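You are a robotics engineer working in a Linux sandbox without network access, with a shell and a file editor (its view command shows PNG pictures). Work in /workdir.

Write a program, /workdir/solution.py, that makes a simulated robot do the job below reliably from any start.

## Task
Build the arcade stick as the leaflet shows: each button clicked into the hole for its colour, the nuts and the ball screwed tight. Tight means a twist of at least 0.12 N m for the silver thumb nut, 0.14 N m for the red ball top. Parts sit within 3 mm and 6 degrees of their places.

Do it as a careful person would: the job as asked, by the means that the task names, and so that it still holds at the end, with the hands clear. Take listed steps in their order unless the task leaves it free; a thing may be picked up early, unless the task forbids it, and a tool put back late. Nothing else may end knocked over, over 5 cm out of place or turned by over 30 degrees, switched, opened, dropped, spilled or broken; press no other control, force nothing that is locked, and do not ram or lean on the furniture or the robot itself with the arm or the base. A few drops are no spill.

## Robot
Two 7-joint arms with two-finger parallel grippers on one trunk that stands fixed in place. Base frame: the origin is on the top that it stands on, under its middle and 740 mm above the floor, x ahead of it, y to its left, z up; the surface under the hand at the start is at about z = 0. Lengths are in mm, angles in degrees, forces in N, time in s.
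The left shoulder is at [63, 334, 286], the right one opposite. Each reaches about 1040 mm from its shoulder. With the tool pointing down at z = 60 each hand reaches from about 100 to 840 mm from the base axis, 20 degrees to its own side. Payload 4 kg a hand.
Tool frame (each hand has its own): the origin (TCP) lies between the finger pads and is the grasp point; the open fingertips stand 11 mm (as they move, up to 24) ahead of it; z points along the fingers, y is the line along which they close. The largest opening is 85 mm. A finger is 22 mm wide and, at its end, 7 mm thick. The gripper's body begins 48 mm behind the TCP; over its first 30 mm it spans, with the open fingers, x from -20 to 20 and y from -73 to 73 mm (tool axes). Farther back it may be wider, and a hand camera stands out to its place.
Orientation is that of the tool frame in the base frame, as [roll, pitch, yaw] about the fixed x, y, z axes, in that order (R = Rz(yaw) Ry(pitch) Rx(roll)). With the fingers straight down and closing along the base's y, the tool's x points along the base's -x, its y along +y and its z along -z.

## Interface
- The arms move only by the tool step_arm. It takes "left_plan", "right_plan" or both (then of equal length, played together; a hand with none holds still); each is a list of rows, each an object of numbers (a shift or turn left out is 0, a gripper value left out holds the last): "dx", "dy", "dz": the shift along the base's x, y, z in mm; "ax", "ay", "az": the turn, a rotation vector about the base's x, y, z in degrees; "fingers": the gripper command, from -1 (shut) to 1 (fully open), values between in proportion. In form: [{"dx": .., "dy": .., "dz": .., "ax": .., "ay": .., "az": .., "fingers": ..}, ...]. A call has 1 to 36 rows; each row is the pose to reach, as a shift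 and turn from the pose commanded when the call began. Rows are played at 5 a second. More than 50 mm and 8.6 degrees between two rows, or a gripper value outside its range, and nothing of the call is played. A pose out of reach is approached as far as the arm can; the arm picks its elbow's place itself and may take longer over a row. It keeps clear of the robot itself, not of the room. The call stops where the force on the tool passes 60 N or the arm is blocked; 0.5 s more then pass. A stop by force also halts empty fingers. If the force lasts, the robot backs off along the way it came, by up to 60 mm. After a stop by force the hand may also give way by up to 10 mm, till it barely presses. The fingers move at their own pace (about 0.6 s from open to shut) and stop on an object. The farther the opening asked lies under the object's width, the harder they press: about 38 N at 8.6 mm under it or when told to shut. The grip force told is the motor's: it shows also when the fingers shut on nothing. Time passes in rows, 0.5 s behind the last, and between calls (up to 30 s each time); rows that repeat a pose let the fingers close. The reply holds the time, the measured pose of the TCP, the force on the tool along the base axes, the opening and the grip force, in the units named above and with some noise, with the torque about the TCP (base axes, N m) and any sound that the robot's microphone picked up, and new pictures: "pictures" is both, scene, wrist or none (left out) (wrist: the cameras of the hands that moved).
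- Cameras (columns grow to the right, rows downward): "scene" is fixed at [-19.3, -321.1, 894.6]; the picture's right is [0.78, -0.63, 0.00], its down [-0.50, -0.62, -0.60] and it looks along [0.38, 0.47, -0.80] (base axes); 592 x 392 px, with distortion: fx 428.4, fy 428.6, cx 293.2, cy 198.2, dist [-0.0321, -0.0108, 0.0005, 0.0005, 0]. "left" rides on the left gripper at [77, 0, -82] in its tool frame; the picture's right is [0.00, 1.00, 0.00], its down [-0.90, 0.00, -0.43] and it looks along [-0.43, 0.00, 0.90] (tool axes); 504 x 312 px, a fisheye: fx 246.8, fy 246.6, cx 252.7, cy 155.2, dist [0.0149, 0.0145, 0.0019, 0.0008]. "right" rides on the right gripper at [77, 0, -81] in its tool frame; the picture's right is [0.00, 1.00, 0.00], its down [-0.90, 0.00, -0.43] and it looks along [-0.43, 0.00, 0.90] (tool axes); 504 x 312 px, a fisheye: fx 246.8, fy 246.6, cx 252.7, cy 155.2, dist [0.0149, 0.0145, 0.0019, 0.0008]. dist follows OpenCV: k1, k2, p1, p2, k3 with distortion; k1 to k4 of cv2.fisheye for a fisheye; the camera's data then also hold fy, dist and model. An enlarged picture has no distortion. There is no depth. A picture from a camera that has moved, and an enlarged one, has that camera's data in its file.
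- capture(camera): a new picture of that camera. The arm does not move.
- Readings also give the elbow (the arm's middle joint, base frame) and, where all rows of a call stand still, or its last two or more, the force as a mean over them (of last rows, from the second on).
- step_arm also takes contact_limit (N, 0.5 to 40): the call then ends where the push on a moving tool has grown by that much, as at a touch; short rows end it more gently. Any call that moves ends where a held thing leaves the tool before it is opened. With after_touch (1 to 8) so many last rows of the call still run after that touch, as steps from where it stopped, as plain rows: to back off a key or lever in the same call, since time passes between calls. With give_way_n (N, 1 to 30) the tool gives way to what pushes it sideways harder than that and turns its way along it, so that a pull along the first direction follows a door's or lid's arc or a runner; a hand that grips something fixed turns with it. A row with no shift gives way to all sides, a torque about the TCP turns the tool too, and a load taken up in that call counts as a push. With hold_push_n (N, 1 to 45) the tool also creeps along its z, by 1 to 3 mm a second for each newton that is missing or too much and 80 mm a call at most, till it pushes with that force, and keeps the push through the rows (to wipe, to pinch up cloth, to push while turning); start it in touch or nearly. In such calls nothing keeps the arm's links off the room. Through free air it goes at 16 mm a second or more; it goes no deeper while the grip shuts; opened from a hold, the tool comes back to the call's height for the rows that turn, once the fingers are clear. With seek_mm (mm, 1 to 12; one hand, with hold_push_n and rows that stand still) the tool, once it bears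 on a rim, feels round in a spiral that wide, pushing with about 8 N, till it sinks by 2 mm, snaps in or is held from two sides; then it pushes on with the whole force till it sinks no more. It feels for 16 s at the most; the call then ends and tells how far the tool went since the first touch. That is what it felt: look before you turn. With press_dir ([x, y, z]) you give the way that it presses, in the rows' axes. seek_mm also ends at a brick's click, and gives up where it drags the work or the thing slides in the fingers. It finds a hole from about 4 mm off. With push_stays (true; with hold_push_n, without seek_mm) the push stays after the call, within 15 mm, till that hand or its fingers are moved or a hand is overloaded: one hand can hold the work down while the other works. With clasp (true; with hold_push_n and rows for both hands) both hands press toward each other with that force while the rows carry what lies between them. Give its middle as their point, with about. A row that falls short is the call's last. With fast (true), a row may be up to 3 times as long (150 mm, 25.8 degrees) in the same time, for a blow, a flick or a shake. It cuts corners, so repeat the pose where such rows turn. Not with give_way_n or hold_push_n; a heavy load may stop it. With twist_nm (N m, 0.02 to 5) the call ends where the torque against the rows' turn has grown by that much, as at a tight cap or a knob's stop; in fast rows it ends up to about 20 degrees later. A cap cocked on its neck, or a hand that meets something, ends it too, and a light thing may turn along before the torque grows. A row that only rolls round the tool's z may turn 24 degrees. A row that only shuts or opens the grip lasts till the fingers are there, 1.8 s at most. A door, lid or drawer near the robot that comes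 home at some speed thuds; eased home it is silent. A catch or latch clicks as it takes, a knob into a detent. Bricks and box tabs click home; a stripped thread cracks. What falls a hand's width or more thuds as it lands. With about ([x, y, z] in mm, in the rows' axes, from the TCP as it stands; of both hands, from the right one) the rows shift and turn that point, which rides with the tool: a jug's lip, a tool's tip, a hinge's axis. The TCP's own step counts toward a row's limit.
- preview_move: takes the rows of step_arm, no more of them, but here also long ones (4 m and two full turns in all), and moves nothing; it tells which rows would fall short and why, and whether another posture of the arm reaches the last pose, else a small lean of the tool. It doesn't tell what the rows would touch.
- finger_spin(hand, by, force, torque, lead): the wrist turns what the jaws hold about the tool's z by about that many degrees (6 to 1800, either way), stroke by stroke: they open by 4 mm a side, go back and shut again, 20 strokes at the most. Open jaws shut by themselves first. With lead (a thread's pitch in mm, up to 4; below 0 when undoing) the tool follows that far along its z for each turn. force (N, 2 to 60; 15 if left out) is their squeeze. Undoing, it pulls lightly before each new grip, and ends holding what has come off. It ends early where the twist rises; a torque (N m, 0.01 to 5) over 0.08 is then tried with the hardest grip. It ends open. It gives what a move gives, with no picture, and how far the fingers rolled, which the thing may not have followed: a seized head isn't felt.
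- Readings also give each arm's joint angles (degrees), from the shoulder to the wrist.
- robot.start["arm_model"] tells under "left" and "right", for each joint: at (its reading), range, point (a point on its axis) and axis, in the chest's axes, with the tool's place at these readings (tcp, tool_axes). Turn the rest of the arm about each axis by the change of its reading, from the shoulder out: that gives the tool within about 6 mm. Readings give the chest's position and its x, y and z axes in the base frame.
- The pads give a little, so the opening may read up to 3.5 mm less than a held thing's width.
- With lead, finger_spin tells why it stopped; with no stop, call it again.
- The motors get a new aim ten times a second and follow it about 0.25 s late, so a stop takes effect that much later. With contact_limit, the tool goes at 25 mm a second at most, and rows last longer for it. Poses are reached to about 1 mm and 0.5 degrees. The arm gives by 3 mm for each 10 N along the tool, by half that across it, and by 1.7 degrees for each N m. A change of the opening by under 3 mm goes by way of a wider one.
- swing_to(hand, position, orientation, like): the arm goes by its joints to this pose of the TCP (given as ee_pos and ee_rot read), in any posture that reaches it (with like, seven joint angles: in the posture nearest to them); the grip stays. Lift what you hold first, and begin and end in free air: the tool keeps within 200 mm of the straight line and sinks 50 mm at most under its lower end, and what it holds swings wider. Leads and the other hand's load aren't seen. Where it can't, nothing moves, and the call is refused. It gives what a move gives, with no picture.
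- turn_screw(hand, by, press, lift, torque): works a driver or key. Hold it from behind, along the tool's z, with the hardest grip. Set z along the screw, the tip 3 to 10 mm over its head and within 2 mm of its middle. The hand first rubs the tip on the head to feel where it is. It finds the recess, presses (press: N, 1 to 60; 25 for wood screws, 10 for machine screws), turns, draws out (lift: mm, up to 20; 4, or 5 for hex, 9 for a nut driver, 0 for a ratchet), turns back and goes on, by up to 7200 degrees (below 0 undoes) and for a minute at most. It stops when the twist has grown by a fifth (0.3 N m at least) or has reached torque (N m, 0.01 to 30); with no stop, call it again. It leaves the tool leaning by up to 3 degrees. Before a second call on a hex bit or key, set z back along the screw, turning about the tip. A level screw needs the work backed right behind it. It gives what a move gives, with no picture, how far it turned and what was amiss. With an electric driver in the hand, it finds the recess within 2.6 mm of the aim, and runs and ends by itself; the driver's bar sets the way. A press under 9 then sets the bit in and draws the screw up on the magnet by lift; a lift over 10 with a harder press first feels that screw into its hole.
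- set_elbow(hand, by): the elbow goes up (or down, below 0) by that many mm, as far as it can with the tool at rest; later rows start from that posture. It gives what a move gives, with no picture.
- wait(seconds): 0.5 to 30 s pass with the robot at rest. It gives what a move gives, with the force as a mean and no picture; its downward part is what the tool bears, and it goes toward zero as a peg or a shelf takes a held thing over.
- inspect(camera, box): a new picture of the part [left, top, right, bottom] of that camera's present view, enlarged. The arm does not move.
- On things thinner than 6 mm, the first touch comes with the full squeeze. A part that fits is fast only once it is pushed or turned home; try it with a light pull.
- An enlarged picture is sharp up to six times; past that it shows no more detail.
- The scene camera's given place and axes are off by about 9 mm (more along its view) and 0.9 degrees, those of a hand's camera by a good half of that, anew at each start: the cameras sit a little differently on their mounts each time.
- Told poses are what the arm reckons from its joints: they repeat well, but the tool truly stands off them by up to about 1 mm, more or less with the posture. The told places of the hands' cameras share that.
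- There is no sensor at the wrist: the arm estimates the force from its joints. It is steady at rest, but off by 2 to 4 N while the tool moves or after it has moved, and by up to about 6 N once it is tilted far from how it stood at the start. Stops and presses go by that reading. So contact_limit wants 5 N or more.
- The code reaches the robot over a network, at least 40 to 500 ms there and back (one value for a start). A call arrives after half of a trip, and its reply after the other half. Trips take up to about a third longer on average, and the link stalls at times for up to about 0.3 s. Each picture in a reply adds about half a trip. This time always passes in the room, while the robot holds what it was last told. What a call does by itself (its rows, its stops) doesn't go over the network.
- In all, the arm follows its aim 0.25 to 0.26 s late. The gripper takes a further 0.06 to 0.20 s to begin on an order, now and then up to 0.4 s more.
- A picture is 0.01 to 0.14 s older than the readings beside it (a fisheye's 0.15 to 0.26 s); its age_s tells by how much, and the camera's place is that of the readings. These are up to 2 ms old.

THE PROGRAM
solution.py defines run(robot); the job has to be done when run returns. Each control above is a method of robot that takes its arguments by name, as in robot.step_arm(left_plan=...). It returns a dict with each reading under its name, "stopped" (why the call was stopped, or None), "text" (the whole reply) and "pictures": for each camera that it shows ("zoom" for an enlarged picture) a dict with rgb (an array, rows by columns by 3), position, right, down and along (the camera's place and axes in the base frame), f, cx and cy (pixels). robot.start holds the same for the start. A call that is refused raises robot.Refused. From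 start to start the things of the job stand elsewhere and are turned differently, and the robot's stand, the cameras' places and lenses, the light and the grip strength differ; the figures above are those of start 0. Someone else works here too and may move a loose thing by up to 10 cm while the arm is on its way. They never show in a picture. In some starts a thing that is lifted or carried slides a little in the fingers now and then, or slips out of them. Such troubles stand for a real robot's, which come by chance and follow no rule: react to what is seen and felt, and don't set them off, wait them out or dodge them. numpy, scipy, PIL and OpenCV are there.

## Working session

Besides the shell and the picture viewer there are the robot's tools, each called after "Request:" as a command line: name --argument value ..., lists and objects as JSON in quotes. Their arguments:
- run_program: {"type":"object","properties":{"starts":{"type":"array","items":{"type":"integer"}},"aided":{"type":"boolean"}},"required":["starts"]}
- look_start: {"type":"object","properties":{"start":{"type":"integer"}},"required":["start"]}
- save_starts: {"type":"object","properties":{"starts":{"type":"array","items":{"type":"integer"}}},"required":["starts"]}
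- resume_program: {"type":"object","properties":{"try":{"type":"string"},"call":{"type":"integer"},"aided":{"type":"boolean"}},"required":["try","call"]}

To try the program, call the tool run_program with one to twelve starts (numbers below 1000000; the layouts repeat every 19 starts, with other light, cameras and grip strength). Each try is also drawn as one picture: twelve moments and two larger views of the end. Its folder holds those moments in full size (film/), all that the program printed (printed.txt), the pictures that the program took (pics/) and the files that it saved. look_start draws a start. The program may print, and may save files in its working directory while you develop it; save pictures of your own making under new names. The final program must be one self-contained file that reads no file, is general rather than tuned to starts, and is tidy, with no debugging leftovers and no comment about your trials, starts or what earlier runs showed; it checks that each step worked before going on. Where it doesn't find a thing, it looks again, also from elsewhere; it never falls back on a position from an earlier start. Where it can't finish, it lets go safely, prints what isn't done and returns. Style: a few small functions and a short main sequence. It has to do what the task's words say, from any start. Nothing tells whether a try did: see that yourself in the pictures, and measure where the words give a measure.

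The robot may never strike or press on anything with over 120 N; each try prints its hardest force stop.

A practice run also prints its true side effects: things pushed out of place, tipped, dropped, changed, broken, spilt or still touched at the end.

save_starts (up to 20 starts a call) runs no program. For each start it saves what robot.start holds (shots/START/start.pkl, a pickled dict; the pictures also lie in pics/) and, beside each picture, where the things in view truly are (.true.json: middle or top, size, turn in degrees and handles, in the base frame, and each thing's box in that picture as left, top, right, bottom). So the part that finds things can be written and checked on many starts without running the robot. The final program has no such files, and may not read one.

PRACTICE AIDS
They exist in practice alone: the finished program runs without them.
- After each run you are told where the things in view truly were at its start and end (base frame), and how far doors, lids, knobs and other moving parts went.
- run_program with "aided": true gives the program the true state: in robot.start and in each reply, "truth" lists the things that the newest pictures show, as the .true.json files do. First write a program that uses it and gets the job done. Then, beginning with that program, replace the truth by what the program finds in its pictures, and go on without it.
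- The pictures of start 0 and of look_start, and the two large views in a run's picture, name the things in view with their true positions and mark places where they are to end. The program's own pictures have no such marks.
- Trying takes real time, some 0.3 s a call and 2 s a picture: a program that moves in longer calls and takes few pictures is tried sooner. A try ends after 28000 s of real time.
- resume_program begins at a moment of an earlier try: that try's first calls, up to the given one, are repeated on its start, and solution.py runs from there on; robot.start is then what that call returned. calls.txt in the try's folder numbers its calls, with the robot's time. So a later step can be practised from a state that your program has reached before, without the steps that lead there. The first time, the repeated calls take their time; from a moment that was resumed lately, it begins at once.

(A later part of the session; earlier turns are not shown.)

```bash
cd /workdir; cat dev/s1_*.py dev/s2_*.py dev/s3_*.py
```

```text
"""Builds the arcade stick as its leaflet shows. Lengths are in mm, angles in degrees."""
from collections import namedtuple
from itertools import permutations, product
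from types import SimpleNamespace

import cv2
import numpy as np
from scipy.ndimage import gaussian_filter1d
from scipy.optimize import least_squares, linear_sum_assignment
from scipy.spatial.transform import Rotation

UP = np.array([0.0, 0.0, 1.0])


class Setback(Exception):
    """A step went wrong, and may be tried again."""


class NoWay(Setback):
    """The arm has no way to a pose."""


class Unfinished(Exception):
    """The job cannot be carried on."""


# ---------------------------------------------------------------- geometry

def frame(shift=(0, 0, 0), turn=(0, 0, 0)):
    """The 4 x 4 pose with this shift and rotation vector."""
    pose = np.eye(4)
    pose[:3, :3] = Rotation.from_rotvec(turn, degrees=True).as_matrix()
    pose[:3, 3] = shift
    return pose


def apply(pose, points):
    return np.asarray(points, float) @ pose[:3, :3].T + pose[:3, 3]


def turn_of(pose):
    return Rotation.from_matrix(pose[:3, :3]).as_rotvec(degrees=True)


def bearing(vector):
    return np.degrees(np.arctan2(vector[1], vector[0]))


def towards(angle):
    return np.array([np.cos(np.radians(angle)), np.sin(np.radians(angle)), 0.0])


def wrap(angle):
    return (angle + 180) % 360 - 180


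def unit(vectors):
    return vectors / (np.linalg.norm(vectors, axis=-1, keepdims=True) + 1e-9)


def gap(a, b):
    """Distance in the plane of the table."""
    return float(np.hypot(a[0] - b[0], a[1] - b[1]))


def spread(points, distance):
    """The points in their order, but for those within this distance of one that is kept."""
    kept = []
    for point in points:
        if all(gap(point, other) > distance for other in kept):
            kept.append(point)
    return kept


def grid(reach, step):
    x, y = np.meshgrid(*[np.arange(-reach, reach + step / 2, step)] * 2)
    return np.c_[x.ravel(), y.ravel(), np.zeros(x.size)]


def tool_pose(point, heading, lean=0):
    """Fingers down, the hand camera looking towards the heading; a lean takes the wrist back."""
    return frame(point, (0, 0, heading)) @ frame(turn=(0, 180 - lean, 0))


def raised(pose, by):
    return frame(by * UP) @ pose


def heading_of(pose):
    return bearing(pose[:3, 1]) - 90


# An outline has one row for each point: its place, its tangent (the outside lies to
# the right), and +1 or -1 where the outside is known to be the brighter or darker side.

def rim(centre, radius, contrast=0, count=32):
    angles = np.linspace(0, 2 * np.pi, count, endpoint=False)
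    out = np.c_[np.cos(angles), np.sin(angles), np.zeros(count)]
    return np.c_[np.add(centre, radius * out), np.cross(UP, out), np.full(count, contrast)]


def circle(centre, radius):
    return rim(centre, radius)[:, :3]


def flanks(eye, x, y, radius, low, high, contrast=0, count=6):
    """The two sides of an upright cylinder as seen from the eye."""
    axis = np.c_[np.full(count, x), np.full(count, y), np.linspace(low, high, count)]
    right = unit(np.cross([x - eye[0], y - eye[1], 0], UP))
    return np.vstack([np.c_[axis + side * radius * right, np.tile(side * UP, (count, 1)),
                            np.full(count, contrast)] for side in (1, -1)])


def moved(pose, outline):
    return np.c_[apply(pose, outline[:, :3]), outline[:, 3:6] @ pose[:3, :3].T, outline[:, 6]]


def posed(shape, pose):
    """A shape gives the outline that an eye sees. This is the same shape, put at a pose."""
    return lambda eye: moved(pose, shape(apply(np.linalg.inv(pose), eye)))


def turned_shape(stack, bore=0.0):
    """The shape of a stack of upright cylinders (radius, low, high)."""
    def shape(eye):
        outline = np.vstack([rim((0, 0, z), radius) for radius, *ends in stack for z in ends]
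                            + [flanks(eye, 0, 0, radius, low + 1, high - 1, 0, int(high - low) // 3)
                               for radius, low, high in stack])
        ray = eye - outline[:, :3]
        nearest = -(outline[:, :2] * ray[:, :2]).sum(1) / (ray[:, :2] ** 2).sum(1)
        seen = np.abs((outline[:, 3:6] * unit(ray)).sum(1)) < 0.85
        for radius, *ends in stack:
            first, last = np.sort([np.maximum((z - outline[:, 2]) / ray[:, 2], 0) for z in ends], 0)
            passes = outline[:, :2] + np.clip(nearest, first, last)[:, None] * ray[:, :2]
            seen &= (last == first) | (np.linalg.norm(passes, axis=1) > radius - 0.1)
        return np.vstack([outline[seen], rim((0, 0, stack[-1][2] * (eye[2] > 0)), bore, -1, 16 if bore else 0)])
    return shape


def ball_shape(radius, height):
    def shape(eye):
        sight = eye - height * UP
        share = radius / np.linalg.norm(sight)
        facing = frame(height * UP, Rotation.align_vectors(sight, UP)[0].as_rotvec(degrees=True))
        return moved(facing, rim(share * radius * UP, radius * np.sqrt(1 - share ** 2), 0, 48))
    return shape


# ---------------------------------------------------------------- pictures

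class View:
    """An enlarged picture with the fingers and their load blanked out.

    The camera holds what is known of it: how it sits on its mount, and the colour it gives to white.
    """

    def __init__(self, picture, camera, blanks):
        self.camera, self.told = camera, frame(picture["position"])
        self.told[:3, :3] = Rotation.from_matrix(np.c_[picture["right"], picture["down"], picture["along"]]).as_matrix()
        self.focal, self.middle = picture["f"], np.array([picture["cx"], picture["cy"]])
        self.image = cv2.GaussianBlur(np.sqrt(picture["rgb"].astype(np.float32) / 255), (0, 0), 0.8)
        self.blank_out(blanks)

    def blank_out(self, bodies):
        self.fields = {}
        for corners in bodies:
            pixels = np.clip(self.pixels(corners), -5000, 5000).astype(np.int32)
            cv2.fillConvexPoly(self.image, cv2.convexHull(pixels), (np.nan,) * 3)

    @property
    def pose(self):
        return self.told @ self.camera.mount

    @property
    def eye(self):
        return self.pose[:3, 3]

    def pixels(self, points):
        local = (points - self.eye) @ self.pose[:3, :3]
        return self.middle + self.focal * local[..., :2] / np.maximum(local[..., 2:], 1e-3)

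    def support(self, outline, shifts, grain):
        """How well the picture's edges follow the outline at each shift (up to 1); NaN out of sight."""
        if len(shifts) > 400:
            return np.concatenate([self.support(outline, some, grain) for some in np.array_split(shifts, 2)])
        distance = np.linalg.norm(outline[:, :3].mean(0) + shifts.mean(0) - self.eye)
        blur = max(1, round(grain * self.focal / distance))
        if blur not in self.fields:
            self.fields[blur] = edge_field(self.image, blur)
        points = shifts[:, None] + outline[:, :3]
        start = self.pixels(points)
        x, y = np.moveaxis(unit(self.pixels(points + outline[:, 3:6]) - start), 2, 0)
        fit = (sample(self.fields[blur], start) * np.dstack([y * y - x * x, -2 * x * y])).sum(2)
        seen = np.isfinite(fit).mean(1)
        return np.where(seen > 0.6, np.nan_to_num(fit).mean(1) / np.maximum(seen, 0.9), np.nan)

    def edges(self, outline, reach):
        """For each outline point: the best edge within reach, its normal, and whether it is clear."""
        start = self.pixels(outline[:, :3])
        along = unit(self.pixels(outline[:, :3] + 0.1 * outline[:, 3:6]) - start)
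        normal = np.c_[-along[:, 1], along[:, 0]]
        span = max(2.5, reach * self.focal / np.linalg.norm(outline[:, :3].mean(0) - self.eye))
        steps = np.arange(-int(2 * span) - 1, int(2 * span) + 2) / 2
        profile = sample(self.image, start[:, None] + steps[:, None] * normal[:, None])
        slope = gaussian_filter1d(profile, 1.0, axis=1, order=1, mode="nearest")
        contrast = outline[:, 6:]
        power = np.where(contrast != 0, contrast * slope.sum(2), np.abs(slope).sum(2))
        seen = np.isfinite(power).all(1)
        power = np.nan_to_num(power)
        best = (power * (1 - 0.5 * (steps / span) ** 2))[:, 1:-1].argmax(1) + 1
        before, peak, after = (power[np.arange(len(best)), best + i] for i in (-1, 0, 1))
        between = np.clip(0.5 * (before - after) / np.minimum(before - 2 * peak + after, -1e-9), -1, 1)
        found = start + (steps[best] + between / 2)[:, None] * normal
        return found, normal, seen & (peak > 0.012) & (np.abs(between) < 1), seen


def sample(image, pixels):
    pixels = pixels.astype(np.float32)
    return cv2.remap(image, pixels[..., 0], pixels[..., 1], cv2.INTER_LINEAR,
                     borderMode=cv2.BORDER_CONSTANT, borderValue=(np.nan,) * 4)


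def edge_field(image, blur):
    """At each pixel the edge's normal, at twice its angle: of length 1 where the edge is clear."""
    image = cv2.GaussianBlur(image, (0, 0), 0.6 * blur)
    dx, dy = (cv2.Sobel(image, cv2.CV_32F, i, 1 - i, scale=blur / 8) for i in (1, 0))
    field = np.dstack([(dx * dx - dy * dy).sum(2), (2 * dx * dy).sum(2)])
    return field / ((dx * dx + dy * dy).sum(2, keepdims=True) + 0.012 ** 2)


def outline_in(view, shape, pose):
    return shape(apply(np.linalg.inv(pose), view.eye))


FLAT, FREE = (0, 1, 5), (0, 1, 2, 3, 4, 5)


def align(views, shape, pose, free, reaches):
    """Fits a shape's pose to the pictures' edges along the free axes.

    Returns the pose and the share of the outline in sight that lies on edges.
    """
    for reach in reaches:
        start, matches, total = pose, [], 0
        for view in views:
            outline = outline_in(view, shape, pose)
            found, normal, clear, seen = view.edges(moved(pose, outline), reach)
            matches.append((view, outline[clear, :3], found[clear], normal[clear]))
            total += seen.sum()

        def update(change):
            step = np.zeros(6)
            step[list(free)] = change
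            return start @ frame(step[:3], step[3:])

        def misses(change):
            trial = update(change)
            return np.concatenate([((view.pixels(apply(trial, points)) - found) * normal).sum(1)
                                   for view, points, found, normal in matches] + [0.05 * change])

        change = least_squares(misses, np.zeros(len(free)), loss="cauchy", f_scale=max(1, reach)).x
        pose, error = update(change), np.abs(misses(change)[:-len(change)])
    near = max(1.2, 0.5 * views[0].focal / np.linalg.norm(pose[:3, 3] - views[0].eye))
    return pose, (error < near).sum() / max(total, 30)


def search_near(views, shape, pose, shifts, grain, yaws=(0,)):
    """The best of these shifts and turns of a shape's pose, and its support."""
    best = (pose, -1.0)
    for yaw in yaws:
        turned = pose @ frame(turn=(0, 0, yaw))
        scores = np.array([view.support(moved(turned, outline_in(view, shape, turned)), shifts, grain)
                           for view in views])
        score = np.nansum(scores, 0) / np.maximum(np.isfinite(scores).sum(0), 1)
        if score.max() > best[1]:
            best = (frame(shifts[score.argmax()]) @ turned, score.max())
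    return best


def search_plate(view, drawing, height):
    """Where the drawing of a flat thing (4 mm a pixel) best matches the picture, and how well."""
    def features(image):
        greenness = image[..., 1] - (image[..., 0] + image[..., 2]) / 2
        return cv2.GaussianBlur(np.dstack([image.mean(2), 4 * greenness]).astype(np.float32), (0, 0), 0.8)

    centre = view.eye + view.pose[:3, 2] * (view.eye[2] - height) / -view.pose[2, 2]
    u, v = np.meshgrid(*[np.arange(-480, 480, 4.0)] * 2)
    picture, pattern, best = features(view.image), features(drawing), (None, -1.0)
    filler = np.nanmean(picture, (0, 1)) + 0.01 * np.sin(u, dtype=np.float32)[..., None]
    for yaw in range(0, 360, 4):
        plane = frame(centre, (0, 0, yaw))
        flat = sample(picture, view.pixels(apply(plane, np.dstack([u, v, 0 * u]))))
        flat = np.where(np.isnan(flat), filler, flat)
        _, score, _, corner = cv2.minMaxLoc(cv2.matchTemplate(flat, pattern, cv2.TM_CCOEFF_NORMED))
        if score > best[1]:
            x, y = 4 * np.array(corner) + 2 * np.array(drawing.shape[1::-1]) - 482
            best = (plane @ frame((x, y, 0)), score)
    return best


def fit_mount(views, shape, pose):
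    """Finds how a camera sits on its mount from its views of one flat thing. Returns as align does."""
    camera, points = views[0].camera, shape(1000 * UP)[:, :3]
    guesses = [search_near([view], shape, pose, grid(26, 2), 2, range(-6, 7, 2))[0] for view in views]

    def update(change):
        camera.mount = frame(change[:3], change[3:6])
        return pose @ frame((*change[6:8], 0), change[8] * UP)

    def misses(change):
        places = apply(update(change), points)
        return np.concatenate([(view.pixels(places) - pixels).ravel()
                               for view, pixels in zip(views, seen)] + [change[:3], 6 * change[3:6]])

    for free in ((0, 1, 2, 5), FREE):
        seen = [view.pixels(apply(align([view], shape, guess, free, (2, 1, 1))[0], points))
                for view, guess in zip(views, guesses)]
        guesses = [update(least_squares(misses, np.zeros(9)).x)] * len(views)
    return align(views, shape, guesses[0], FLAT, (1, 1))

# ---------------------------------------------------------------- the kit
# Places are given in the frame of the panel's top face, with the lever towards -x.

LEVER = (-80, -8)
STUDS = [(x, y) for x in (-111, 111) for y in (-71, 71)]
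HOLES = {"black": [(x, 62) for x in (-60, -20, 20, 60)],
         "red": [(-20, 6), (-20, -35)], "yellow": [(20, 18), (20, -23)],
         "green": [(60, 18), (60, -23)], "blue": [(100, 12), (100, -29)]}
BORES = ([(*hole, 12 if colour == "black" else 15) for colour in HOLES for hole in HOLES[colour]]
         + [(*LEVER, 12)])
PANEL_ON_RAILS, PANEL_ON_CASE, PANEL_THICKNESS = 18.0, 52.0, 4.0


def sides(x, y, z, half_x, half_y, contrast, count=16):
    """The four straight sides of a level rectangle."""
    return [moved(frame((x, y, z), (0, 0, yaw)),
                  np.array([[t, -half, 0, 1, 0, 0, contrast] for t in np.linspace(10 - run, run - 10, count)]))
            for yaw, run, half in ((0, half_x, half_y), (90, half_y, half_x),
                                   (180, half_x, half_y), (270, half_y, half_x))]


def near_rims(eye, bores):
    """The rims of the holes on the eye's side, where their walls do not show."""
    rims = [(rim((x, y, 0), radius - 0.1, 1), unit(eye[:2] - (x, y))) for x, y, radius in bores]
    return [ring[np.cross(ring[:, 3:6], UP)[:, :2] @ to_eye > -0.1] for ring, to_eye in rims]


def panel_shape(eye):
    return np.vstack(near_rims(eye, BORES))


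def case_shape(eye):
    studs = [flanks(eye, x, y, 2.5, -0.5, 8.5, -1, 8) for x, y in STUDS]
    return np.vstack(studs + [flanks(eye, *LEVER, 4.5, 7, 29), flanks(eye, *LEVER, 2.9, 35, 40)])


def case_outline(eye):
    rims = sides(0, 0, -PANEL_THICKNESS, 125, 85, 0)
    return np.vstack(rims + sides(40, -5, -43.7, 65, 42, 0) + sides(*LEVER, -13, 31, 31, 0))


def drawings():
    """Rough top views of the panel and the case on the table, for searching."""
    x, y = np.meshgrid(np.arange(-132, 133, 4), np.arange(-92, 93, 4))
    plate = (abs(x) < 125) & (abs(y) < 85)
    panel, case = np.empty((2, *x.shape, 3), np.float32)
    panel[:], case[:] = (0.55, 0.5, 0.45), (0.7, 0.6, 0.52)
    panel[plate], case[plate] = 0.9, 0.42
    panel[(abs(x + 3) < 94) & (abs(y + 70) < 3)] = (0.85, 0.55, 0.55)
    for hole_x, hole_y, radius in BORES:
        panel[np.hypot(x - hole_x, y - hole_y) < radius] = 0.45
    case[(abs(x - 36) < 59) & (abs(y + 4) < 38)] = (0.42, 0.68, 0.52)
    case[(abs(x - LEVER[0]) < 30) & (abs(y - LEVER[1]) < 30)] = 0.62
    return panel, case


Kind = namedtuple("Kind", [
    "name", "shape", "colour", "seats",
    "ring",     # radius and height of its clearest edge
    "par",      # the support that its shape has in a fair picture
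    "feet",     # heights at which its foot may stand: on the table or on the holder
    "tilts",    # the tilts at which it may come to rest after a fall
    "height",
    "width",    # where it is gripped
    "tips",     # height of the fingertips over its foot
    "entry",    # height of its foot over the panel where it first meets its seat,
    "rest",     # where it is let go,
    "home",     # and where it is to end
    "thread"])  # its pitch, and the torques (N m) at which it is safely tight and at which it is firm; or None
Part = namedtuple("Part", "kind point")


def button(colour):
    bore, seen_as, par = (12, "grey", 0.68) if colour == "black" else (15, colour, 0.83)
    shape = turned_shape([(bore - 4.4, 0, 8.4), (bore - 0.3, 11.6, 24), (bore + 1.5, 24, 27), (bore - 3.2, 28, 33)])
    return Kind(f"{colour} button", shape, seen_as, HOLES[colour], ring=(bore + 1.5, 26.7), par=par, feet=(0,),
                tilts=(80, 130, 180), height=34, width=2 * bore + 3, tips=20, entry=0, rest=-16, home=-24, thread=None)


NUT = Kind("thumb nut", turned_shape([(7, 0, 3), (9.8, 3, 13)], 2.75), "grey", STUDS, ring=(9.8, 13), par=0.86,
           feet=(0,), tilts=(44, 90, 180), height=13, width=19.6, tips=2, entry=11.5, rest=4.5, home=0,
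           thread=(0.8, 0.14, 0.22))
BUTTONS = [button(colour) for colour in HOLES]
SLEEVE = Kind("sleeve", turned_shape([(7, 0, 42)], 5), "grey", [LEVER], ring=(6, 42), par=0.78, feet=(0, 6),
              tilts=(90,), height=42, width=14, tips=20, entry=42, rest=-12, home=-12, thread=None)
DISC = Kind("dust disc", turned_shape([(19, 0, 2)], 7.5), "grey", [LEVER], ring=(19, 2), par=0.76, feet=(0, 14),
            tilts=(), height=2, width=38, tips=-5, entry=42, rest=7, home=0, thread=None)
BALL = Kind("ball top", ball_shape(17.5, 15.5), "red", [LEVER], ring=(18, 15.5), par=0.9, feet=(0, 6),
            tilts=(), height=33, width=35, tips=5.5, entry=42, rest=38, home=32, thread=(1.0, 0.18, 0.26))
KINDS = [NUT, *BUTTONS, SLEEVE, DISC, BALL]


def fitted_shape(kind):
    """The shape of what shows of a part above the panel, in the frame of its seat."""
    def shape(eye):
        outline = posed(kind.shape, frame(kind.home * UP))(eye)
        return outline[outline[:, 2] > -0.1]
    return shape


def lie_of(kind, tilt):
    """The pose of a part that rests on the table with its middle over the origin and its top tilted towards -x."""
    pose = frame(turn=(0, -tilt, 0)) @ frame(-kind.height / 2 * UP)
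    return raised(pose, -posed(kind.shape, pose)(np.array([0, 500, -50]))[:, 2].min())


def corners_of(kind, pose):
    return apply(pose, np.vstack([circle(z * UP, kind.ring[0])[::4] for z in (0, kind.height)]))


def middle_of(kind, pose):
    return apply(pose, kind.height / 2 * UP)


def top_shape(fitted):
    """The shape of the seated panel with these parts in it: its edges, and the holes that are still open."""
    holes = [bore for bore in BORES if all(gap(bore, part.point) > 1 for part in fitted)]
    return lambda eye: np.vstack(sides(0, 0, 0, 125, 85, -1, 50) + near_rims(eye, holes))
```

```bash
cd /workdir; cat dev/s4_*.py dev/s5_*.py
```

```text
# ---------------------------------------------------------------- finding parts

CELL, TALL = 1.5, 1000.0
CELLS = np.stack(np.meshgrid(np.arange(-160, 800, CELL), np.arange(-460, 640, CELL), [0.0]), -1)[:, :, 0]
HUES = {"red": 3, "wood": 50, "yellow": 86, "green": 150, "blue": -135}


def white_of(views):
    """The colour of the brightest things in the views that are not overexposed."""
    colours = np.vstack([view.image.reshape(-1, 3)[::7] for view in views])
    colours = colours[colours.max(1) < 0.98]
    return np.median(colours[colours.min(1) > np.percentile(colours.min(1), 90)], 0)


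def tints_of(colours):
    """The logarithms of red over green and of green over blue, along the first axis; nought for white."""
    return np.moveaxis(-2 * np.diff(np.log(colours + 0.02)), -1, 0)


def colour_of(views, kind, pose, pale):
    """The colour of a part at this pose, told by its hue. Spots that are dark, or as pale as this, are grey."""
    radius, height = kind.ring
    spots = apply(pose, [circle(up * height * UP, out * radius) for out, up in ((0.8, 1), (0.55, 0.6))])
    seen = np.vstack([sample(view.image, view.pixels(spots)) / view.camera.white for view in views]).reshape(-1, 3)
    seen = seen[seen.min(1) < 1]
    tints = tints_of(seen)
    tinted = np.hypot(*tints) * np.clip(4 * seen.max(1) - 0.6, 0, 1) > pale
    hues = np.abs(wrap(bearing(tints)[tinted, None] - list(HUES.values()))).argmin(1)
    votes = np.bincount(hues, minlength=len(HUES)) * [2, 1, 2, 2, 2]
    return list(HUES)[votes.argmax()] if votes.max() > (~tinted).sum() else "grey"


def ring_fit(view, radius, height):
    """How well a level ring fits the picture over each cell, give or take a cell."""
    span = int(radius / CELL) + 2
    x, y = np.meshgrid(*[CELL * np.arange(-span, span + 1)] * 2)
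    weight = np.exp(-((np.hypot(x, y) - radius) / CELL) ** 2)
    field = np.nan_to_num(edge_field(sample(view.image, view.pixels(CELLS + height * UP)), 1))
    fit = sum(cv2.filter2D(field[..., i], -1, weight * wave(2 * np.arctan2(y, x)))
              for i, wave in enumerate((np.cos, np.sin)))
    return cv2.dilate(fit / weight.sum(), np.ones((3, 3)))


def rings(views, radius, height, least=0.45):
    """The cells over which at least two views show this ring, the clearest first."""
    fits = np.sort([ring_fit(view, radius, height) for view in views], 0)
    fit = cv2.GaussianBlur(fits[-2:].mean(0), (0, 0), 1)
    peaks = (fit == cv2.dilate(fit, np.ones((7, 7)))) & (fit > least)
    return CELLS[peaks][np.argsort(-fit[peaks])]


def likeness(views, kind, point):
    """How well the views of a place, but for the worst few, agree with the kind's shape: up to 1."""
    pose = frame(point)
    scores = np.array([view.support(moved(pose, outline_in(view, kind.shape, pose)), grid(2, 1), 1) for view in views])
    scores = scores[np.isfinite(scores).all(1)] / kind.par
    if len(scores) < 2:
        return 0.0
    scores = np.minimum(scores[np.argsort(scores.max(1))[len(scores) // 3:]], 1)
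    return 0.7 * scores.max(1).mean() + 0.3 * scores.mean(0).max()


def sightings(views, kinds):
    """Everything in the views that looks like a part of these kinds, with its likeness."""
    places, found = {}, []
    for kind in kinds:
        for foot in kind.feet:
            ring = kind.ring[0], kind.ring[1] + foot
            if ring not in places:
                places[ring] = rings(views, *ring)
            found += [(likeness(views, kind, point), Part(kind, point)) for point in places[ring] + foot * UP
                      if colour_of(views, kind, frame(point), 0.22) == kind.colour]
    return sorted([pair for pair in found if pair[0] > 0.68], key=lambda pair: -pair[0])


def share_out(found, wanted):
    """The sightings that best make up the wanted kinds; each spot holds one part at most."""
    spots, choices = [], {}
    for score, part in found:
        spot = next((i for i, point in enumerate(spots) if gap(point, part.point) < 22), len(spots))
        spots += [part.point] * (spot == len(spots))
        choices.setdefault((part.kind.name, spot), (score, part))
    table = [[choices.get((kind.name, spot), (0, None)) for spot in range(len(spots))] for kind in wanted]
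    scores = np.reshape([score for line in table for score, _ in line], (len(wanted), len(spots)))
    return [table[i][j][1] for i, j in zip(*linear_sum_assignment(scores, maximize=True)) if scores[i, j]]


def pinpoint(views, kind, points):
    """The exact place of a part that close views show near one of the points, and its likeness there."""
    pose = max((search_near(views, kind.shape, frame(point), grid(8, 1), 0.8) for point in points),
               key=lambda match: match[1])[0]
    pose, quality = align(views, kind.shape, pose, (0, 1), (2, 1, 0.7))
    support = search_near(views, kind.shape, pose, grid(0.5, 0.5), 0.8)[1] / kind.par
    alike = colour_of(views, kind, pose, 0.4) == kind.colour
    return pose[:3, 3], support * min(1, 0.5 + quality) * alike


def identify(view, part):
    """The part that a close view shows where this one was thought to be, or None."""
    kinds = [kind for kind in KINDS if kind.colour == part.kind.colour]
    matches = [pinpoint([view], kind, [part.point if kind is part.kind else (*part.point[:2], kind.feet[-1])])
               for kind in kinds]
    best = int(np.argmax([score + 0.1 * (kind is part.kind) for kind, (_, score) in zip(kinds, matches)]))
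    return Part(kinds[best], matches[best][0]) if matches[best][1] > 0.78 else None


def find_lie(views, kind, point):
    """How a part of this kind rests near a point, going by the views: its likeness, its tilt and its pose."""
    lies = []
    for tilt in (0, *kind.tilts):
        shape, yaws = posed(kind.shape, lie_of(kind, tilt)), range(0, 360, 12 if tilt % 180 else 360)
        guesses = [search_near(views, shape, frame(point), grid(16, 2), 1.5, [yaw]) for yaw in yaws]
        for place, _ in sorted(guesses, key=lambda guess: -guess[1])[:4]:
            place = align(views, shape, place, FLAT, (2, 1, 0.7))[0]
            support = search_near(views, shape, place, grid(0.5, 0.5), 0.8)[1] / kind.par
            pose = place @ lie_of(kind, tilt)
            lies.append((support * (colour_of(views, kind, pose, 0.3) == kind.colour), tilt, pose))
    bias = {0: 0.8, 180: 1.1} if kind is NUT else {}     # only a faint edge tells a nut's underside from its top
    return max(lies, key=lambda lie: lie[0] * bias.get(lie[1], 1))


def relief_of(view):
    """For each cell the lowest height at which the view shows bare wood behind it, so free air."""
    warm, yellow = tints_of(cv2.GaussianBlur(view.image, (0, 0), 0.8) / view.camera.white)
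    wood = (warm > 0.12) & (0.4 * warm < yellow) & (yellow < 1.6 * warm)
    wood = cv2.morphologyEx(wood.astype(np.float32), cv2.MORPH_OPEN, np.ones((7, 7)))
    relief = np.full(CELLS.shape[:2], TALL, np.float32)
    for height in (300, 250, 200, 160, 130, 100, 80, 60, 45, 30, 15, 0):
        relief[sample(wood, view.pixels(CELLS + height * UP)) > 0.9] = height
    return relief

# ---------------------------------------------------------------- arms

SIDE = {"left": 1, "right": -1}
OPEN = 85.0
UPPER_ARM, FOREARM, WRIST = 420.8, 314.4, 309.5
CRUISE = 170.0          # a height of the TCP at which anything held clears the work
CAMERA_IN_TOOL = frame((76.8, 0, -82.1), (0, -25.5, 0)) @ frame(turn=(0, 0, 90))


def tip_reach(opening):
    """How far the fingertips stand ahead of the TCP; the fingers swing on parallel links."""
    return np.sqrt(57.0 ** 2 - (opening / 2 - 5.5) ** 2) - 33.0


def finger_corners(opening):
    """The corners of each finger in the tool's frame."""
    profile = [(12, 0, 0), (12, 9, 0), (12, 0, 38), (18, 36, 55)]
    return [[(x, side * (opening / 2 + out), tip_reach(opening) + 1 - up) for half, out, up in profile
             for x in (-half, half)] for side in (1, -1)]


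def hull(opening):
    """Points on the outside of the fingers, the gripper's body, its camera and the wrist."""
    profile = [(0, 0), (7, 0), (15, 10), (24, 25), (32, 40), (38, 55)]
    fingers = [(x, side * min(opening / 2 + out, 73), tip_reach(opening) - up)
               for out, up in profile for x in (-11, 0, 11) for side in (1, -1)]
    body = [(x * side, y, z) for x, z in ((20, -55), (30, -80)) for side in (1, -1) for y in (-70, -45, 0, 45, 70)]
    camera = [(x, y, -66) for x in (55, 78, 100) for y in (-25, 0, 25)]
    wrist = [circle((0, 0, z), radius)[::4] for radius, z in ((58, -110), (58, -150), (50, -200), (50, -250))]
    return np.vstack([fingers, body, camera, *wrist])


def plumb(pose):
    """Where the TCP would be if the tool hung straight down from the wrist of this pose."""
    return apply(pose, -WRIST * UP) - WRIST * UP


def euler(axes, angles):
    return Rotation.from_euler(axes, angles, degrees=True)


def row(shift=(0, 0, 0), turn=(0, 0, 0)):
    return dict(zip(("dx", "dy", "dz", "ax", "ay", "az"), map(float, (*shift, *turn))))


class Hand:
    """One arm with its gripper and camera. Both hands share one dict of readings."""

    def __init__(self, robot, name, readings):
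        self.robot, self.name, self.readings = robot, name, readings
        self.shoulder = np.add(robot.start["chest position"], [*robot.start["arm_model"][name]["point"][0][:2], 0])
        self.lens = robot.start["pictures"][name]
        self.camera = SimpleNamespace(mount=np.eye(4), white=np.ones(3, np.float32))
        self.aim = self.pose
        self.load = np.empty((0, 3))      # the corners of what it holds, in the tool's frame
        self.grasp = None                 # how it holds a loose part
        self.snags = []                   # poses that it found no free way to
        self.parked = False

    def call(self, control, **arguments):
        reply = getattr(self.robot, control)(**arguments)
        self.readings.update(reply)
        self.aim = self.pose
        if len(self.load) and self.opening < 4:
            self.load, self.grasp = np.empty((0, 3)), None
            raise Setback(f"the {self.name} hand lost what it held")
        return reply

    def read(self, what):
        return self.readings[f"{self.name}_{what}"]

    @property
    def pose(self):
        pose = frame(self.read("ee_pos"))
        pose[:3, :3] = euler("xyz", self.read("ee_rot")).as_matrix()
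        return pose

    @property
    def point(self):
        return self.pose[:3, 3]

    @property
    def opening(self):
        return self.read("gripper_width")

    def ceiling(self, point):
        """The greatest height of the TCP over this place, fingers down."""
        return np.sqrt(max(731 ** 2 - gap(point, self.shoulder) ** 2, 0)) - 24

    def reaches(self, point):
        """Whether the TCP gets to this point from above, without the elbow leaning out backwards."""
        nearest = max(np.sqrt(max(246 ** 2 - (point[2] + 24) ** 2, 0)), 165 + 0.4 * point[2])
        return gap(point, self.shoulder) > nearest and self.ceiling(point) > max(point[2], 135)

    def snagged_at(self, pose, within=15):
        return any(gap(pose[:3, 3], snag[:3, 3]) < within and np.linalg.norm(turn_of(pose @ np.linalg.inv(snag))) < 10
                   for snag in self.snags)

    def attains(self, pose):
        """Whether the hand gets down to this pose, with the wrist clear of its stops and of the walls."""
        low, high = self.posture(pose)[4:], self.posture(self.over(pose))[4:]
        return (self.reaches(plumb(pose)) and abs(plumb(pose)[1]) < 490 and not self.snagged_at(pose)
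                and (np.abs([low, high, high - low]) < (150, 115, 165)).all())

    def posture(self, pose):
        """The seven angles of the arm at a pose: elbow up, and drawn in from the side, where a wall may stand."""
        wrist, side = apply(pose, -WRIST * UP) - self.shoulder, SIDE[self.name]
        azimuth = bearing(wrist) - side * np.clip(side * bearing(wrist) + 5, 0, 30)
        ahead = wrist @ towards(azimuth)
        cosine = (wrist @ wrist + UPPER_ARM ** 2 - FOREARM ** 2) / (2 * UPPER_ARM * np.hypot(ahead, wrist[2]))
        pitch = np.degrees(np.arctan2(ahead, wrist[2]) - np.arccos(min(cosine, 1)))
        forearm = euler("ZY", (azimuth, pitch)).inv().apply(wrist) - UPPER_ARM * UP
        elbow = bearing(forearm), np.degrees(np.arccos(unit(forearm)[2]))
        arm = euler("ZY", (azimuth, pitch)) * euler("ZY", elbow)
        rest = arm.inv() * Rotation.from_matrix(pose[:3, :3] * (-1, -1, 1))
        return np.r_[azimuth, pitch, elbow, rest.as_euler("ZYZ", degrees=True)]

    def wrist(self, pose):
        """The last joint's angle at a pose, anticlockwise from above."""
        return -self.posture(pose)[6]

    def stance(self, point, wrist):
        return tool_pose(point, wrist - self.wrist(tool_pose(point, 0)))

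    def ready(self, like):
        """The pose high over its own half of the table, with the wrist turned as at this pose."""
        return self.stance(np.array([360.0, 200 * SIDE[self.name], 380]), np.clip(self.wrist(like), -165, 165))

    def over(self, pose):
        """The pose for travelling, straight over this one."""
        return raised(pose, min(CRUISE - pose[2, 3], self.ceiling(plumb(pose)) - plumb(pose)[2]))

    def sweep(self, start, goal, points):
        """Where points of the tool pass in a swing."""
        angles = np.linspace(self.posture(start), self.posture(goal), 20)
        upper_arm = euler("ZYZ", angles[:, :3])
        forearm = upper_arm * euler("YZ", angles[:, 3:5])
        tool = forearm * euler("YZ", angles[:, 5:] + (0, 180))
        wrist = self.shoulder + upper_arm.apply(UPPER_ARM * UP) + forearm.apply(FOREARM * UP)
        return wrist[:, None] + (points + WRIST * UP) @ tool.inv().as_matrix()

    def swing(self, goal):
        """Goes to a pose by the joints, so that the elbow's place is known."""
        side = SIDE[self.name]
        like = self.posture(goal) * (-side, 1, side, 1, side, 1, side)
        angles = Rotation.from_matrix(goal[:3, :3]).as_euler("xyz", degrees=True)
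        try:
            stopped = self.call("swing_to", hand=self.name, position=goal[:3, 3].tolist(), orientation=angles.tolist(),
                                like=like.tolist())["stopped"]
        except self.robot.Refused as refusal:
            raise NoWay(f"no way for the {self.name} arm: {refusal}") from None
        if stopped:
            raise Setback(stopped)

    def play(self, rows, **options):
        """Plays rows and keeps track of the commanded pose; returns whether they were played to the end."""
        last = [rows[-1].get(key, 0) for key in ("dx", "dy", "dz", "ax", "ay", "az")]
        aim = frame(self.aim[:3, 3] + last[:3], last[3:]) @ frame(turn=turn_of(self.aim))
        ended = not self.call("step_arm", **{f"{self.name}_plan": rows}, **options)["stopped"]
        if ended and "hold_push_n" not in options:
            self.aim = aim
        return ended

    def way_to(self, goal):
        return goal[:3, 3] - self.aim[:3, 3], turn_of(goal @ np.linalg.inv(self.aim))

    def can_move(self, goal):
        preview = self.robot.preview_move(**{f"{self.name}_plan": [row(*self.way_to(goal))]})
        return "would fall short" not in preview["text"]

    def move(self, goal, step=30.0, opening=None, **options):
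        """Goes to a nearby pose along a straight line; returns whether the way was free."""
        shift, turn = self.way_to(goal)
        count = min(int(max(np.linalg.norm(shift) / step, np.linalg.norm(turn) / 8)) + 1, 36)
        rows = [row(share * shift, share * turn) for share in np.arange(1, count + 1) / count]
        if opening is not None:
            rows[0]["fingers"] = 2 * opening / OPEN - 1
        free = self.play(rows, **options)
        lag = np.linalg.inv(self.aim) @ self.pose
        trust = 0.3 if np.linalg.norm(lag[:3, 3]) < 2 and np.linalg.norm(turn_of(lag)) < 1 else 1
        self.aim = self.aim @ frame(trust * lag[:3, 3], trust * turn_of(lag))
        return free

    def descend(self, goal, step=5.0, opening=None):
        """Goes down where nothing should be in the way, ready to stop at a touch."""
        if not self.move(goal, step, opening, contact_limit=10):
            self.snags.append(goal)
            raise Setback(f"the {self.name} hand met something on its way down")

    def rise(self, opening=None):
        """Goes straight up to the height for travelling, gently at first."""
        if self.point[2] < self.over(self.aim)[2, 3] - 15:
            self.move(raised(self.aim, 15), step=6)
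            self.move(self.over(self.aim))
        if opening:
            self.grip(opening)

    def press(self, force, **options):
        self.play([row()] * 3, hold_push_n=force, press_dir=[0, 0, -1], **options)

    def grip(self, opening):
        self.play([{"fingers": 2 * opening / OPEN - 1}])

    def release(self, opening):
        self.load, self.grasp = np.empty((0, 3)), None
        self.grip(opening)

    def look(self, point, radius, at_load=False):
        """An enlarged picture of everything within the radius of a point."""
        x, y, z = apply(np.linalg.inv(self.pose @ CAMERA_IN_TOOL), point)
        middle = self.lens["f"] * np.arctan2(np.hypot(x, y), z) * unit(np.array([x, y]))
        return self.enlarge(middle, self.lens["f"] * np.arctan2(radius, np.linalg.norm([x, y, z])), at_load)

    def enlarge(self, middle, half, at_load=False):
        size = np.array(self.lens["rgb"].shape[1::-1])
        halves = np.minimum(max(half, 30), size / 2)
        middle = np.clip(np.add(middle, (self.lens["cx"], self.lens["cy"])), halves, size - halves)
        box = [int(round(edge)) for edge in (*(middle - halves), *(middle + halves))]
        blanks = finger_corners(self.opening) + ([self.load] if len(self.load) and not at_load else [])
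        picture = self.robot.inspect(camera=self.name, box=box)["pictures"]["zoom"]
        return View(picture, self.camera, [apply(self.pose, corners) for corners in blanks])
```

```bash
cd /workdir; cat dev/s6_*.py dev/s7_*.py
```

```text
# ---------------------------------------------------------------- the work place

def plate_corners(margin=0):
    return [(x * (125 + margin), y * (85 + margin), 0) for x, y in ((1, 1), (-1, 1), (-1, -1), (1, -1))]


def on_plate(pose, point):
    return (np.abs(apply(np.linalg.inv(pose), point)[:2]) < (130, 90)).all()


def cells_of(points):
    return np.round((np.asarray(points)[..., :2] - CELLS[0, 0, :2]) / CELL).astype(np.int32)


def paint(heights, corners, height):
    cv2.fillConvexPoly(heights, cells_of(corners), float(height))


class Bench:
    """Both hands, and all that is known of the things on the table."""

    def __init__(self, robot):
        readings = dict(robot.start)
        self.hands = [Hand(robot, name, readings) for name in SIDE]
        self.relief = None                  # for each cell, a height above which the air is free
        self.case = self.panel = None       # the pose of the panel's top: when seated, and now
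        self.loose, self.fitted = [], []    # parts on the table; parts in the panel, in its frame
        self.refuted = []                   # sightings that a close look did not bear out
        self.last_seen = None               # where to search for a part that has gone astray
        self.tried = None                   # the part and the seat that a hand last set out for
        self.done = []

    def seats(self, kind):
        """The seats that still wait for a part of this kind."""
        return [np.array([*seat, 0.0]) for seat in kind.seats
                if not any(part.kind is kind and gap(part.point, seat) < 1 for part in self.fitted)]

    def take_relief(self, views, panel):
        """Learns where there is free air from views that show the panel at this pose."""
        self.relief = np.min([relief_of(view) for view in views], 0)
        paint(self.relief, apply(self.case, plate_corners(15)), 0)
        paint(self.relief, apply(panel, plate_corners(15)), PANEL_ON_RAILS - PANEL_THICKNESS)

    def missed(self):
        """The kind of each part that is still needed and whose place is not known."""
        return [kind for kind in KINDS for _ in self.seats(kind)[sum(part.kind is kind for part in self.loose):]]

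    def is_vacant(self, point, room):
        """Whether a point is off the case, and this far from the known parts."""
        return not on_plate(self.case, point) and all(gap(point, part.point) > room for part in self.loose)

    def take_stock(self, views, panel):
        """Adds the upright parts that are still missed from views that show the panel at this pose."""
        def credible(score, part):
            doubted = any(kind is part.kind and gap(point, part.point) < 12 for kind, point in self.refuted)
            return self.is_vacant(part.point, 26) and not on_plate(panel, part.point) and (score > 0.93 or not doubted)

        wanted = self.missed()
        found = sightings(views, [kind for kind in KINDS if kind in wanted])
        self.loose += share_out([sighting for sighting in found if credible(*sighting)], wanted)
        for kind, point in self.loose:
            paint(self.relief, circle(point, kind.ring[0] + 14), 0)

    def may_stray_to(self, point, room):
        """Whether the table was bare at a point, and no known thing is there."""
        column, row = np.clip(cells_of(point), 0, np.array(self.relief.shape[::-1]) - 1)
        return self.relief[row, column] < 20 and self.is_vacant(point, room)

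    def strays(self, views, kind):
        """The places where the views show what may be a fallen part of this kind, the likeliest first."""
        for view in views:
            view.blank_out([corners_of(part.kind, frame(part.point)) for part in self.loose])
        radius = kind.width / 2
        points = [point for point in spread(rings(views, radius, radius - 2, 0.25), 14) if self.may_stray_to(point, 15)
                  and colour_of(views, kind, frame(point + (radius - kind.ring[1]) * UP), 0.3) == kind.colour]
        lies = [find_lie(views, kind, point) for point in points[:22]]
        ranking = np.argsort([0.015 * rank - score for rank, (score, _, _) in enumerate(lies)])
        return spread([points[i] for i in ranking if self.may_stray_to(middle_of(kind, lies[i][2]), 12)], 20)

    def forget(self, part):
        self.loose = [other for other in self.loose if other is not part]

    def solids(self):
        """The outline and the height of each known thing."""
        top = self.case[2, 3]
        solids = [(apply(pose, plate_corners()), pose[2, 3]) for pose in (self.case, self.panel)]
        solids += [(circle(apply(self.case, (*LEVER, 0)), 7), top + 42), (circle((0, 0, 0), 35), TALL)]
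        solids += [(circle(apply(self.case, (*stud, 0)), 3), top + 12) for stud in STUDS]
        solids += [(circle(hand.shoulder, 70), TALL) for hand in self.hands]
        solids += [(circle(point, kind.ring[0]), point[2] + kind.height) for kind, point in self.loose]
        return solids + [(circle(apply(self.case, point), radius), top + kind.home + height)
                         for kind, point in self.fitted
                         for radius, height in (kind.ring, (kind.ring[0] - 4, kind.height))]

    def clash(self):
        """A measure of how far points reach into things. Known things weigh more than the rough relief."""
        known = np.zeros_like(self.relief)
        for corners, height in sorted(self.solids(), key=lambda solid: solid[1]):
            paint(known, corners, height)
        other = cv2.morphologyEx(self.relief, cv2.MORPH_CLOSE, np.ones((7, 7)))
        margin = cv2.getStructuringElement(cv2.MORPH_ELLIPSE, (5, 5))
        maps = [cv2.GaussianBlur(cv2.dilate(heights, margin), (0, 0), blur)
                for heights, blur in ((known, 1.5), (other, 4))]

        def measure(points):
            columns, rows = np.clip(cells_of(points), 0, np.array(known.shape[::-1]) - 1).reshape(-1, 2).T
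            depths = [np.clip(heights[rows, columns] - points[..., 2].ravel(), 0, 15).sum() for heights in maps]
            return 4 * depths[0] + depths[1]
        return measure

    def route(self, hand, goal):
        """The poses to swing through to a goal: a point between is added if the direct way is not clear."""
        if self.relief is None:
            return [goal]
        clash, points, start = self.clash(), np.vstack([hull(hand.opening), hand.load]), hand.pose

        def cost(way):
            return sum(clash(hand.sweep(a, b, points)) + 0.3 * np.linalg.norm(a[:3, 3] - b[:3, 3]) + 50
                       + abs(hand.wrist(a) - hand.wrist(b)) for a, b in zip([start] + way, way))

        ways = [[goal]]
        if clash(hand.sweep(start, goal, points)) > 50:
            between = np.vstack([grid(240, 60) + (360, 100 * SIDE[hand.name], height) for height in (CRUISE, 260)])
            ways += [[hand.stance(point, wrist), goal] for point in filter(hand.reaches, between)
                     for wrist in (hand.wrist(start), hand.wrist(goal))]
        return min(ways, key=cost)

    def travel(self, hand, goal):
        """Swings a hand to a pose, if need be by way of its ready pose."""
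        self.call_up(hand)
        for stops in ([goal], [hand.ready(goal), goal]):
            try:
                for stop in stops:
                    for pose in self.route(hand, stop):
                        hand.swing(pose)
                return
            except NoWay:
                continue
        hand.snags.append(goal)
        raise NoWay(f"the {hand.name} arm finds no way")

    def stand_ready(self, hand):
        ready = hand.ready(hand.pose)
        if np.linalg.norm(ready[:3, 3] - hand.point) > 20:
            for pose in [ready] if hand.parked else self.route(hand, ready):
                hand.swing(pose)
        hand.parked = False

    def call_up(self, hand):
        """Gives the table over to this hand: the other arm goes up out of the way."""
        for other in self.hands:
            if other is not hand and not other.parked:
                self.stand_ready(other)
                azimuth = -8 * SIDE[other.name]
                perch = frame(other.shoulder + 420 * towards(azimuth) + 435 * UP, azimuth * UP)
                other.swing(perch @ frame(turn=(0, -45, 0)) @ tool_pose((0, 0, 0), other.wrist(other.pose) + 180))
                other.parked = True
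        if hand.parked:
            self.stand_ready(hand)

    def view_from(self, hand, station, wrist, target, radius):
        """A view of a target from the free pose nearest to a station."""
        clash, points = self.clash(), np.vstack([hull(hand.opening), hand.load])
        points_near = sorted(filter(hand.reaches, grid(250, 25) + station), key=lambda point: gap(point, station))
        poses = [hand.stance(point, wrist) for point in points_near[:80]]
        poses = [pose for pose in poses if not hand.snagged_at(pose, 40)]
        if not poses:
            raise Setback(f"the {hand.name} hand cannot get a view")
        self.travel(hand, min(poses, key=lambda pose: clash(apply(pose, points)) + gap(pose[:3, 3], station)))
        return hand.look(target, radius)

    def views_round(self, hand, target, stations, radius):
        """Views of a target from over it; each station is a way ahead of it, a height and a turn of the wrist."""
        order = -1 if hand.wrist(hand.pose) > (stations[0][2] + stations[-1][2]) / 2 else 1
        return [self.view_from(hand, target + (ahead, 0, height), wrist, target, radius)
                for ahead, height, wrist in stations[::order]]

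# ---------------------------------------------------------------- the case and the panel

SURVEY = {  # x, y and heading of each view
    "right": [(480, -20, -90), (270, -20, -90), (250, 50, 180), (250, -130, 180), (330, -170, 90), (520, -170, 90)],
    "left": [(250, 130, 180), (260, -40, 180), (270, 60, 90), (480, 60, 90), (470, 300, 90), (260, 300, 90)]}


def survey(bench, attempt):
    """Looks over the whole table with each hand in turn, from other places at each attempt."""
    views = []
    for hand in sorted(bench.hands[::-1], key=lambda hand: hand.parked):
        bench.call_up(hand)
        bench.stand_ready(hand)
        for x, y, heading in SURVEY[hand.name]:
            hand.swing(tool_pose((x + 25 * (attempt % 3), y, 370), heading + 10 * (attempt % 2)))
            views.append(hand.enlarge((0, -25), 130))
        hand.camera.white = white_of(views[-len(SURVEY[hand.name]):])
    return views


def find_plates(bench, views):
    """Finds roughly where the panel and the case lie."""
    found = [max((search_plate(view, drawing, height) for view in views), key=lambda match: match[1])
             for drawing, height in zip(drawings(), (PANEL_ON_RAILS, 20))]
    if min(score for _, score in found) < 0.6:
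        raise Setback("the panel or the case is not to be seen")
    bench.panel, bench.case = found[0][0], raised(found[1][0], PANEL_ON_CASE - 20)


def calibrate(bench, hand, attempt):
    """Finds how the hand's camera sits on its mount, and exactly where the panel is."""
    stations = [(-60, 200, -105), (60, 140, -35), (-50, 200, 35), (60, 150, 105)]
    views = bench.views_round(hand, bench.panel[:3, 3], np.add(stations, (0, 10 * attempt, 10 * attempt)), 130)
    panel, quality = fit_mount(views, panel_shape, bench.panel)
    if quality < 0.65 or np.linalg.norm(turn_of(hand.camera.mount)) > 3:
        hand.camera.mount = np.eye(4)
        raise Setback("the panel does not look as it should")
    bench.panel = panel


def measure_case(bench, hand):
    """Finds exactly where the case is. The rough search may have had it half a turn round its board."""
    views = bench.views_round(hand, apply(bench.case, (20, 0, 0)), [(0, 200, -70), (0, 180, 30)], 160)
    guesses = bench.case, bench.case @ frame((80, -10, 0), 180 * UP)
    case = max((search_near(views, case_outline, guess, grid(24, 3), 3, range(-9, 10, 2)) for guess in guesses),
               key=lambda match: match[1])[0]
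    case, outline_quality = align(views, case_outline, case, FLAT, (4, 3, 2, 1))
    case, stud_quality = align(views, case_shape, case, FLAT, (1.5, 1, 1))
    if min(outline_quality, stud_quality) < 0.45:
        raise Setback("the case does not look as it should")
    bench.case = case


def panel_grasp(bench, hand):
    """The best grasp through two wide holes clear of the rails, in the panel's frame, and the holes' distance."""
    clash, options = bench.clash(), []
    holes = [np.array([x, y, 0.0]) for x, y, radius in BORES if radius == 15 and x < 75]
    for (a, b), lean in product(permutations(holes, 2), (0, -8, 8)):
        span = gap(a, b)
        grasp = tool_pose((a + b) / 2 - 9 * UP, bearing(b - a) + 90, lean) @ frame(-tip_reach(span - 22) * UP)
        ends = bench.panel @ grasp, bench.case @ grasp
        if span < 90 and all(map(hand.attains, ends)):
            cost = (gap(grasp[:3, 3], (0, 0)) + 0.3 * gap((grasp @ CAMERA_IN_TOOL)[:3, 3], (20, 0))
                    + max(55 - span, 0) + 3 * abs(lean) + 0.1 * abs(hand.wrist(ends[0]) - hand.wrist(ends[1]))
                    + sum(clash(apply(raised(end, 12), hull(span - 7))) for end in ends))
            options.append((cost, grasp, span))
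    if not options:
        raise Unfinished("the panel is out of reach")
    return min(options, key=lambda option: option[0])[1:]


def panel_in_sight(hand, guess, free):
    """The pose of the panel right under the hand."""
    view = hand.look([*apply(hand.pose, (25, 0, 0))[:2], guess[2, 3]], 85, at_load=True)
    pose, quality = align([view], panel_shape, guess, free, (4, 3, 2, 1, 1))
    if quality < 0.6:
        raise Setback("the panel is not where it was")
    return pose


def pick_panel(bench, hand):
    """Lifts the panel. Returns its pose in the tool's frame and the opening that lets go of it."""
    grasp, span = panel_grasp(bench, hand)
    bench.travel(hand, hand.over(bench.panel @ grasp))
    hand.descend(raised(bench.panel @ grasp, 45), opening=span - 7)
    bench.panel = panel_in_sight(hand, bench.panel, FLAT)
    hand.descend(raised(bench.panel @ grasp, 12))
    hand.descend(bench.panel @ grasp, step=4)
    hand.grip(0)
    if not 17 < span - hand.opening < 34:
        hand.release(span - 7)
        raise Setback("the fingers missed the panel's holes")
    held = np.linalg.inv(hand.pose) @ bench.panel
    hand.load = apply(held, np.vstack(sides(0, 0, -PANEL_THICKNESS, 130, 90, 0))[:, :3])
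    hand.rise()
    return held, span - 7


def lies_on(panel, case):
    off = np.linalg.inv(case) @ panel
    return np.linalg.norm(off[:3, 3]) < 2.5 and np.linalg.norm(turn_of(off)) < 1.3


def seat_panel(bench, hand, held):
    """Lowers the held panel over the lever and the studs until it lies flat."""
    bench.travel(hand, hand.over(bench.case @ np.linalg.inv(held)))
    for aside in ((0, 0), (0.7, 0), (-0.7, 0), (0, 0.7), (0, -0.7)):
        for height in (24, 17):
            held = np.linalg.inv(hand.pose) @ panel_in_sight(hand, hand.pose @ held, FREE)
            goal = frame((*aside, 0)) @ bench.case @ np.linalg.inv(held)
            if hand.point[2] > goal[2, 3] + 60:
                hand.move(raised(goal, 55), step=20)
            hand.descend(raised(goal, height))
        hand.move(raised(goal, -3), step=2, contact_limit=10)
        panel = panel_in_sight(hand, hand.pose @ held, FREE)
        if lies_on(panel, bench.case):
            return
        held = np.linalg.inv(hand.pose) @ panel
        hand.move(raised(hand.aim, 22), step=5)
    raise Setback("the panel does not go onto the studs")


def return_panel(bench, hand, held, opening):
    """Lays the held panel back on its rails."""
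    goal = bench.panel @ np.linalg.inv(held)
    hand.rise()
    bench.travel(hand, hand.over(goal))
    hand.move(raised(goal, -3), step=5, contact_limit=10)
    hand.release(opening)


def mount_panel(bench, attempt):
    """Steps 1 and 2 of the leaflet. Returns the hand that did it, the first views, and the panel's pose in them."""
    views = survey(bench, attempt)
    find_plates(bench, views)
    bench.take_relief(views, bench.panel)
    hand = min(bench.hands, key=lambda hand: gap(hand.shoulder, bench.panel[:3, 3]))
    calibrate(bench, hand, attempt)
    measure_case(bench, hand)
    held, opening = pick_panel(bench, hand)
    try:
        seat_panel(bench, hand, held)
    except Setback:
        if len(hand.load):
            return_panel(bench, hand, held, opening)
        raise
    hand.release(opening)
    hand.rise(OPEN)
    rails, bench.panel = bench.panel, bench.case
    return hand, views, rails


def check_panel(bench, hand):
    """Measures the seated panel anew from where the hand is, and searches for it if it has been moved."""
    shape, view = top_shape(bench.fitted), hand.look(apply(bench.case, (10, 0, 0)), 130)
    pose, quality = align([view], shape, bench.case, FLAT, (3, 2, 1, 1))
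    if quality < 0.5:
        views = bench.views_round(hand, bench.case[:3, 3], [(0, 250, -50), (0, 250, 50)], 230)
        pose = search_near(views, shape, bench.case, grid(111, 3), 3, range(-30, 31, 3))[0]
        pose, quality = align(views, shape, pose, FLAT, (4, 3, 2, 1, 1))
        if quality > 0.6:
            bench.case = bench.panel = pose
        raise Setback("the case is not where it was")
    bench.case = bench.panel = pose
```

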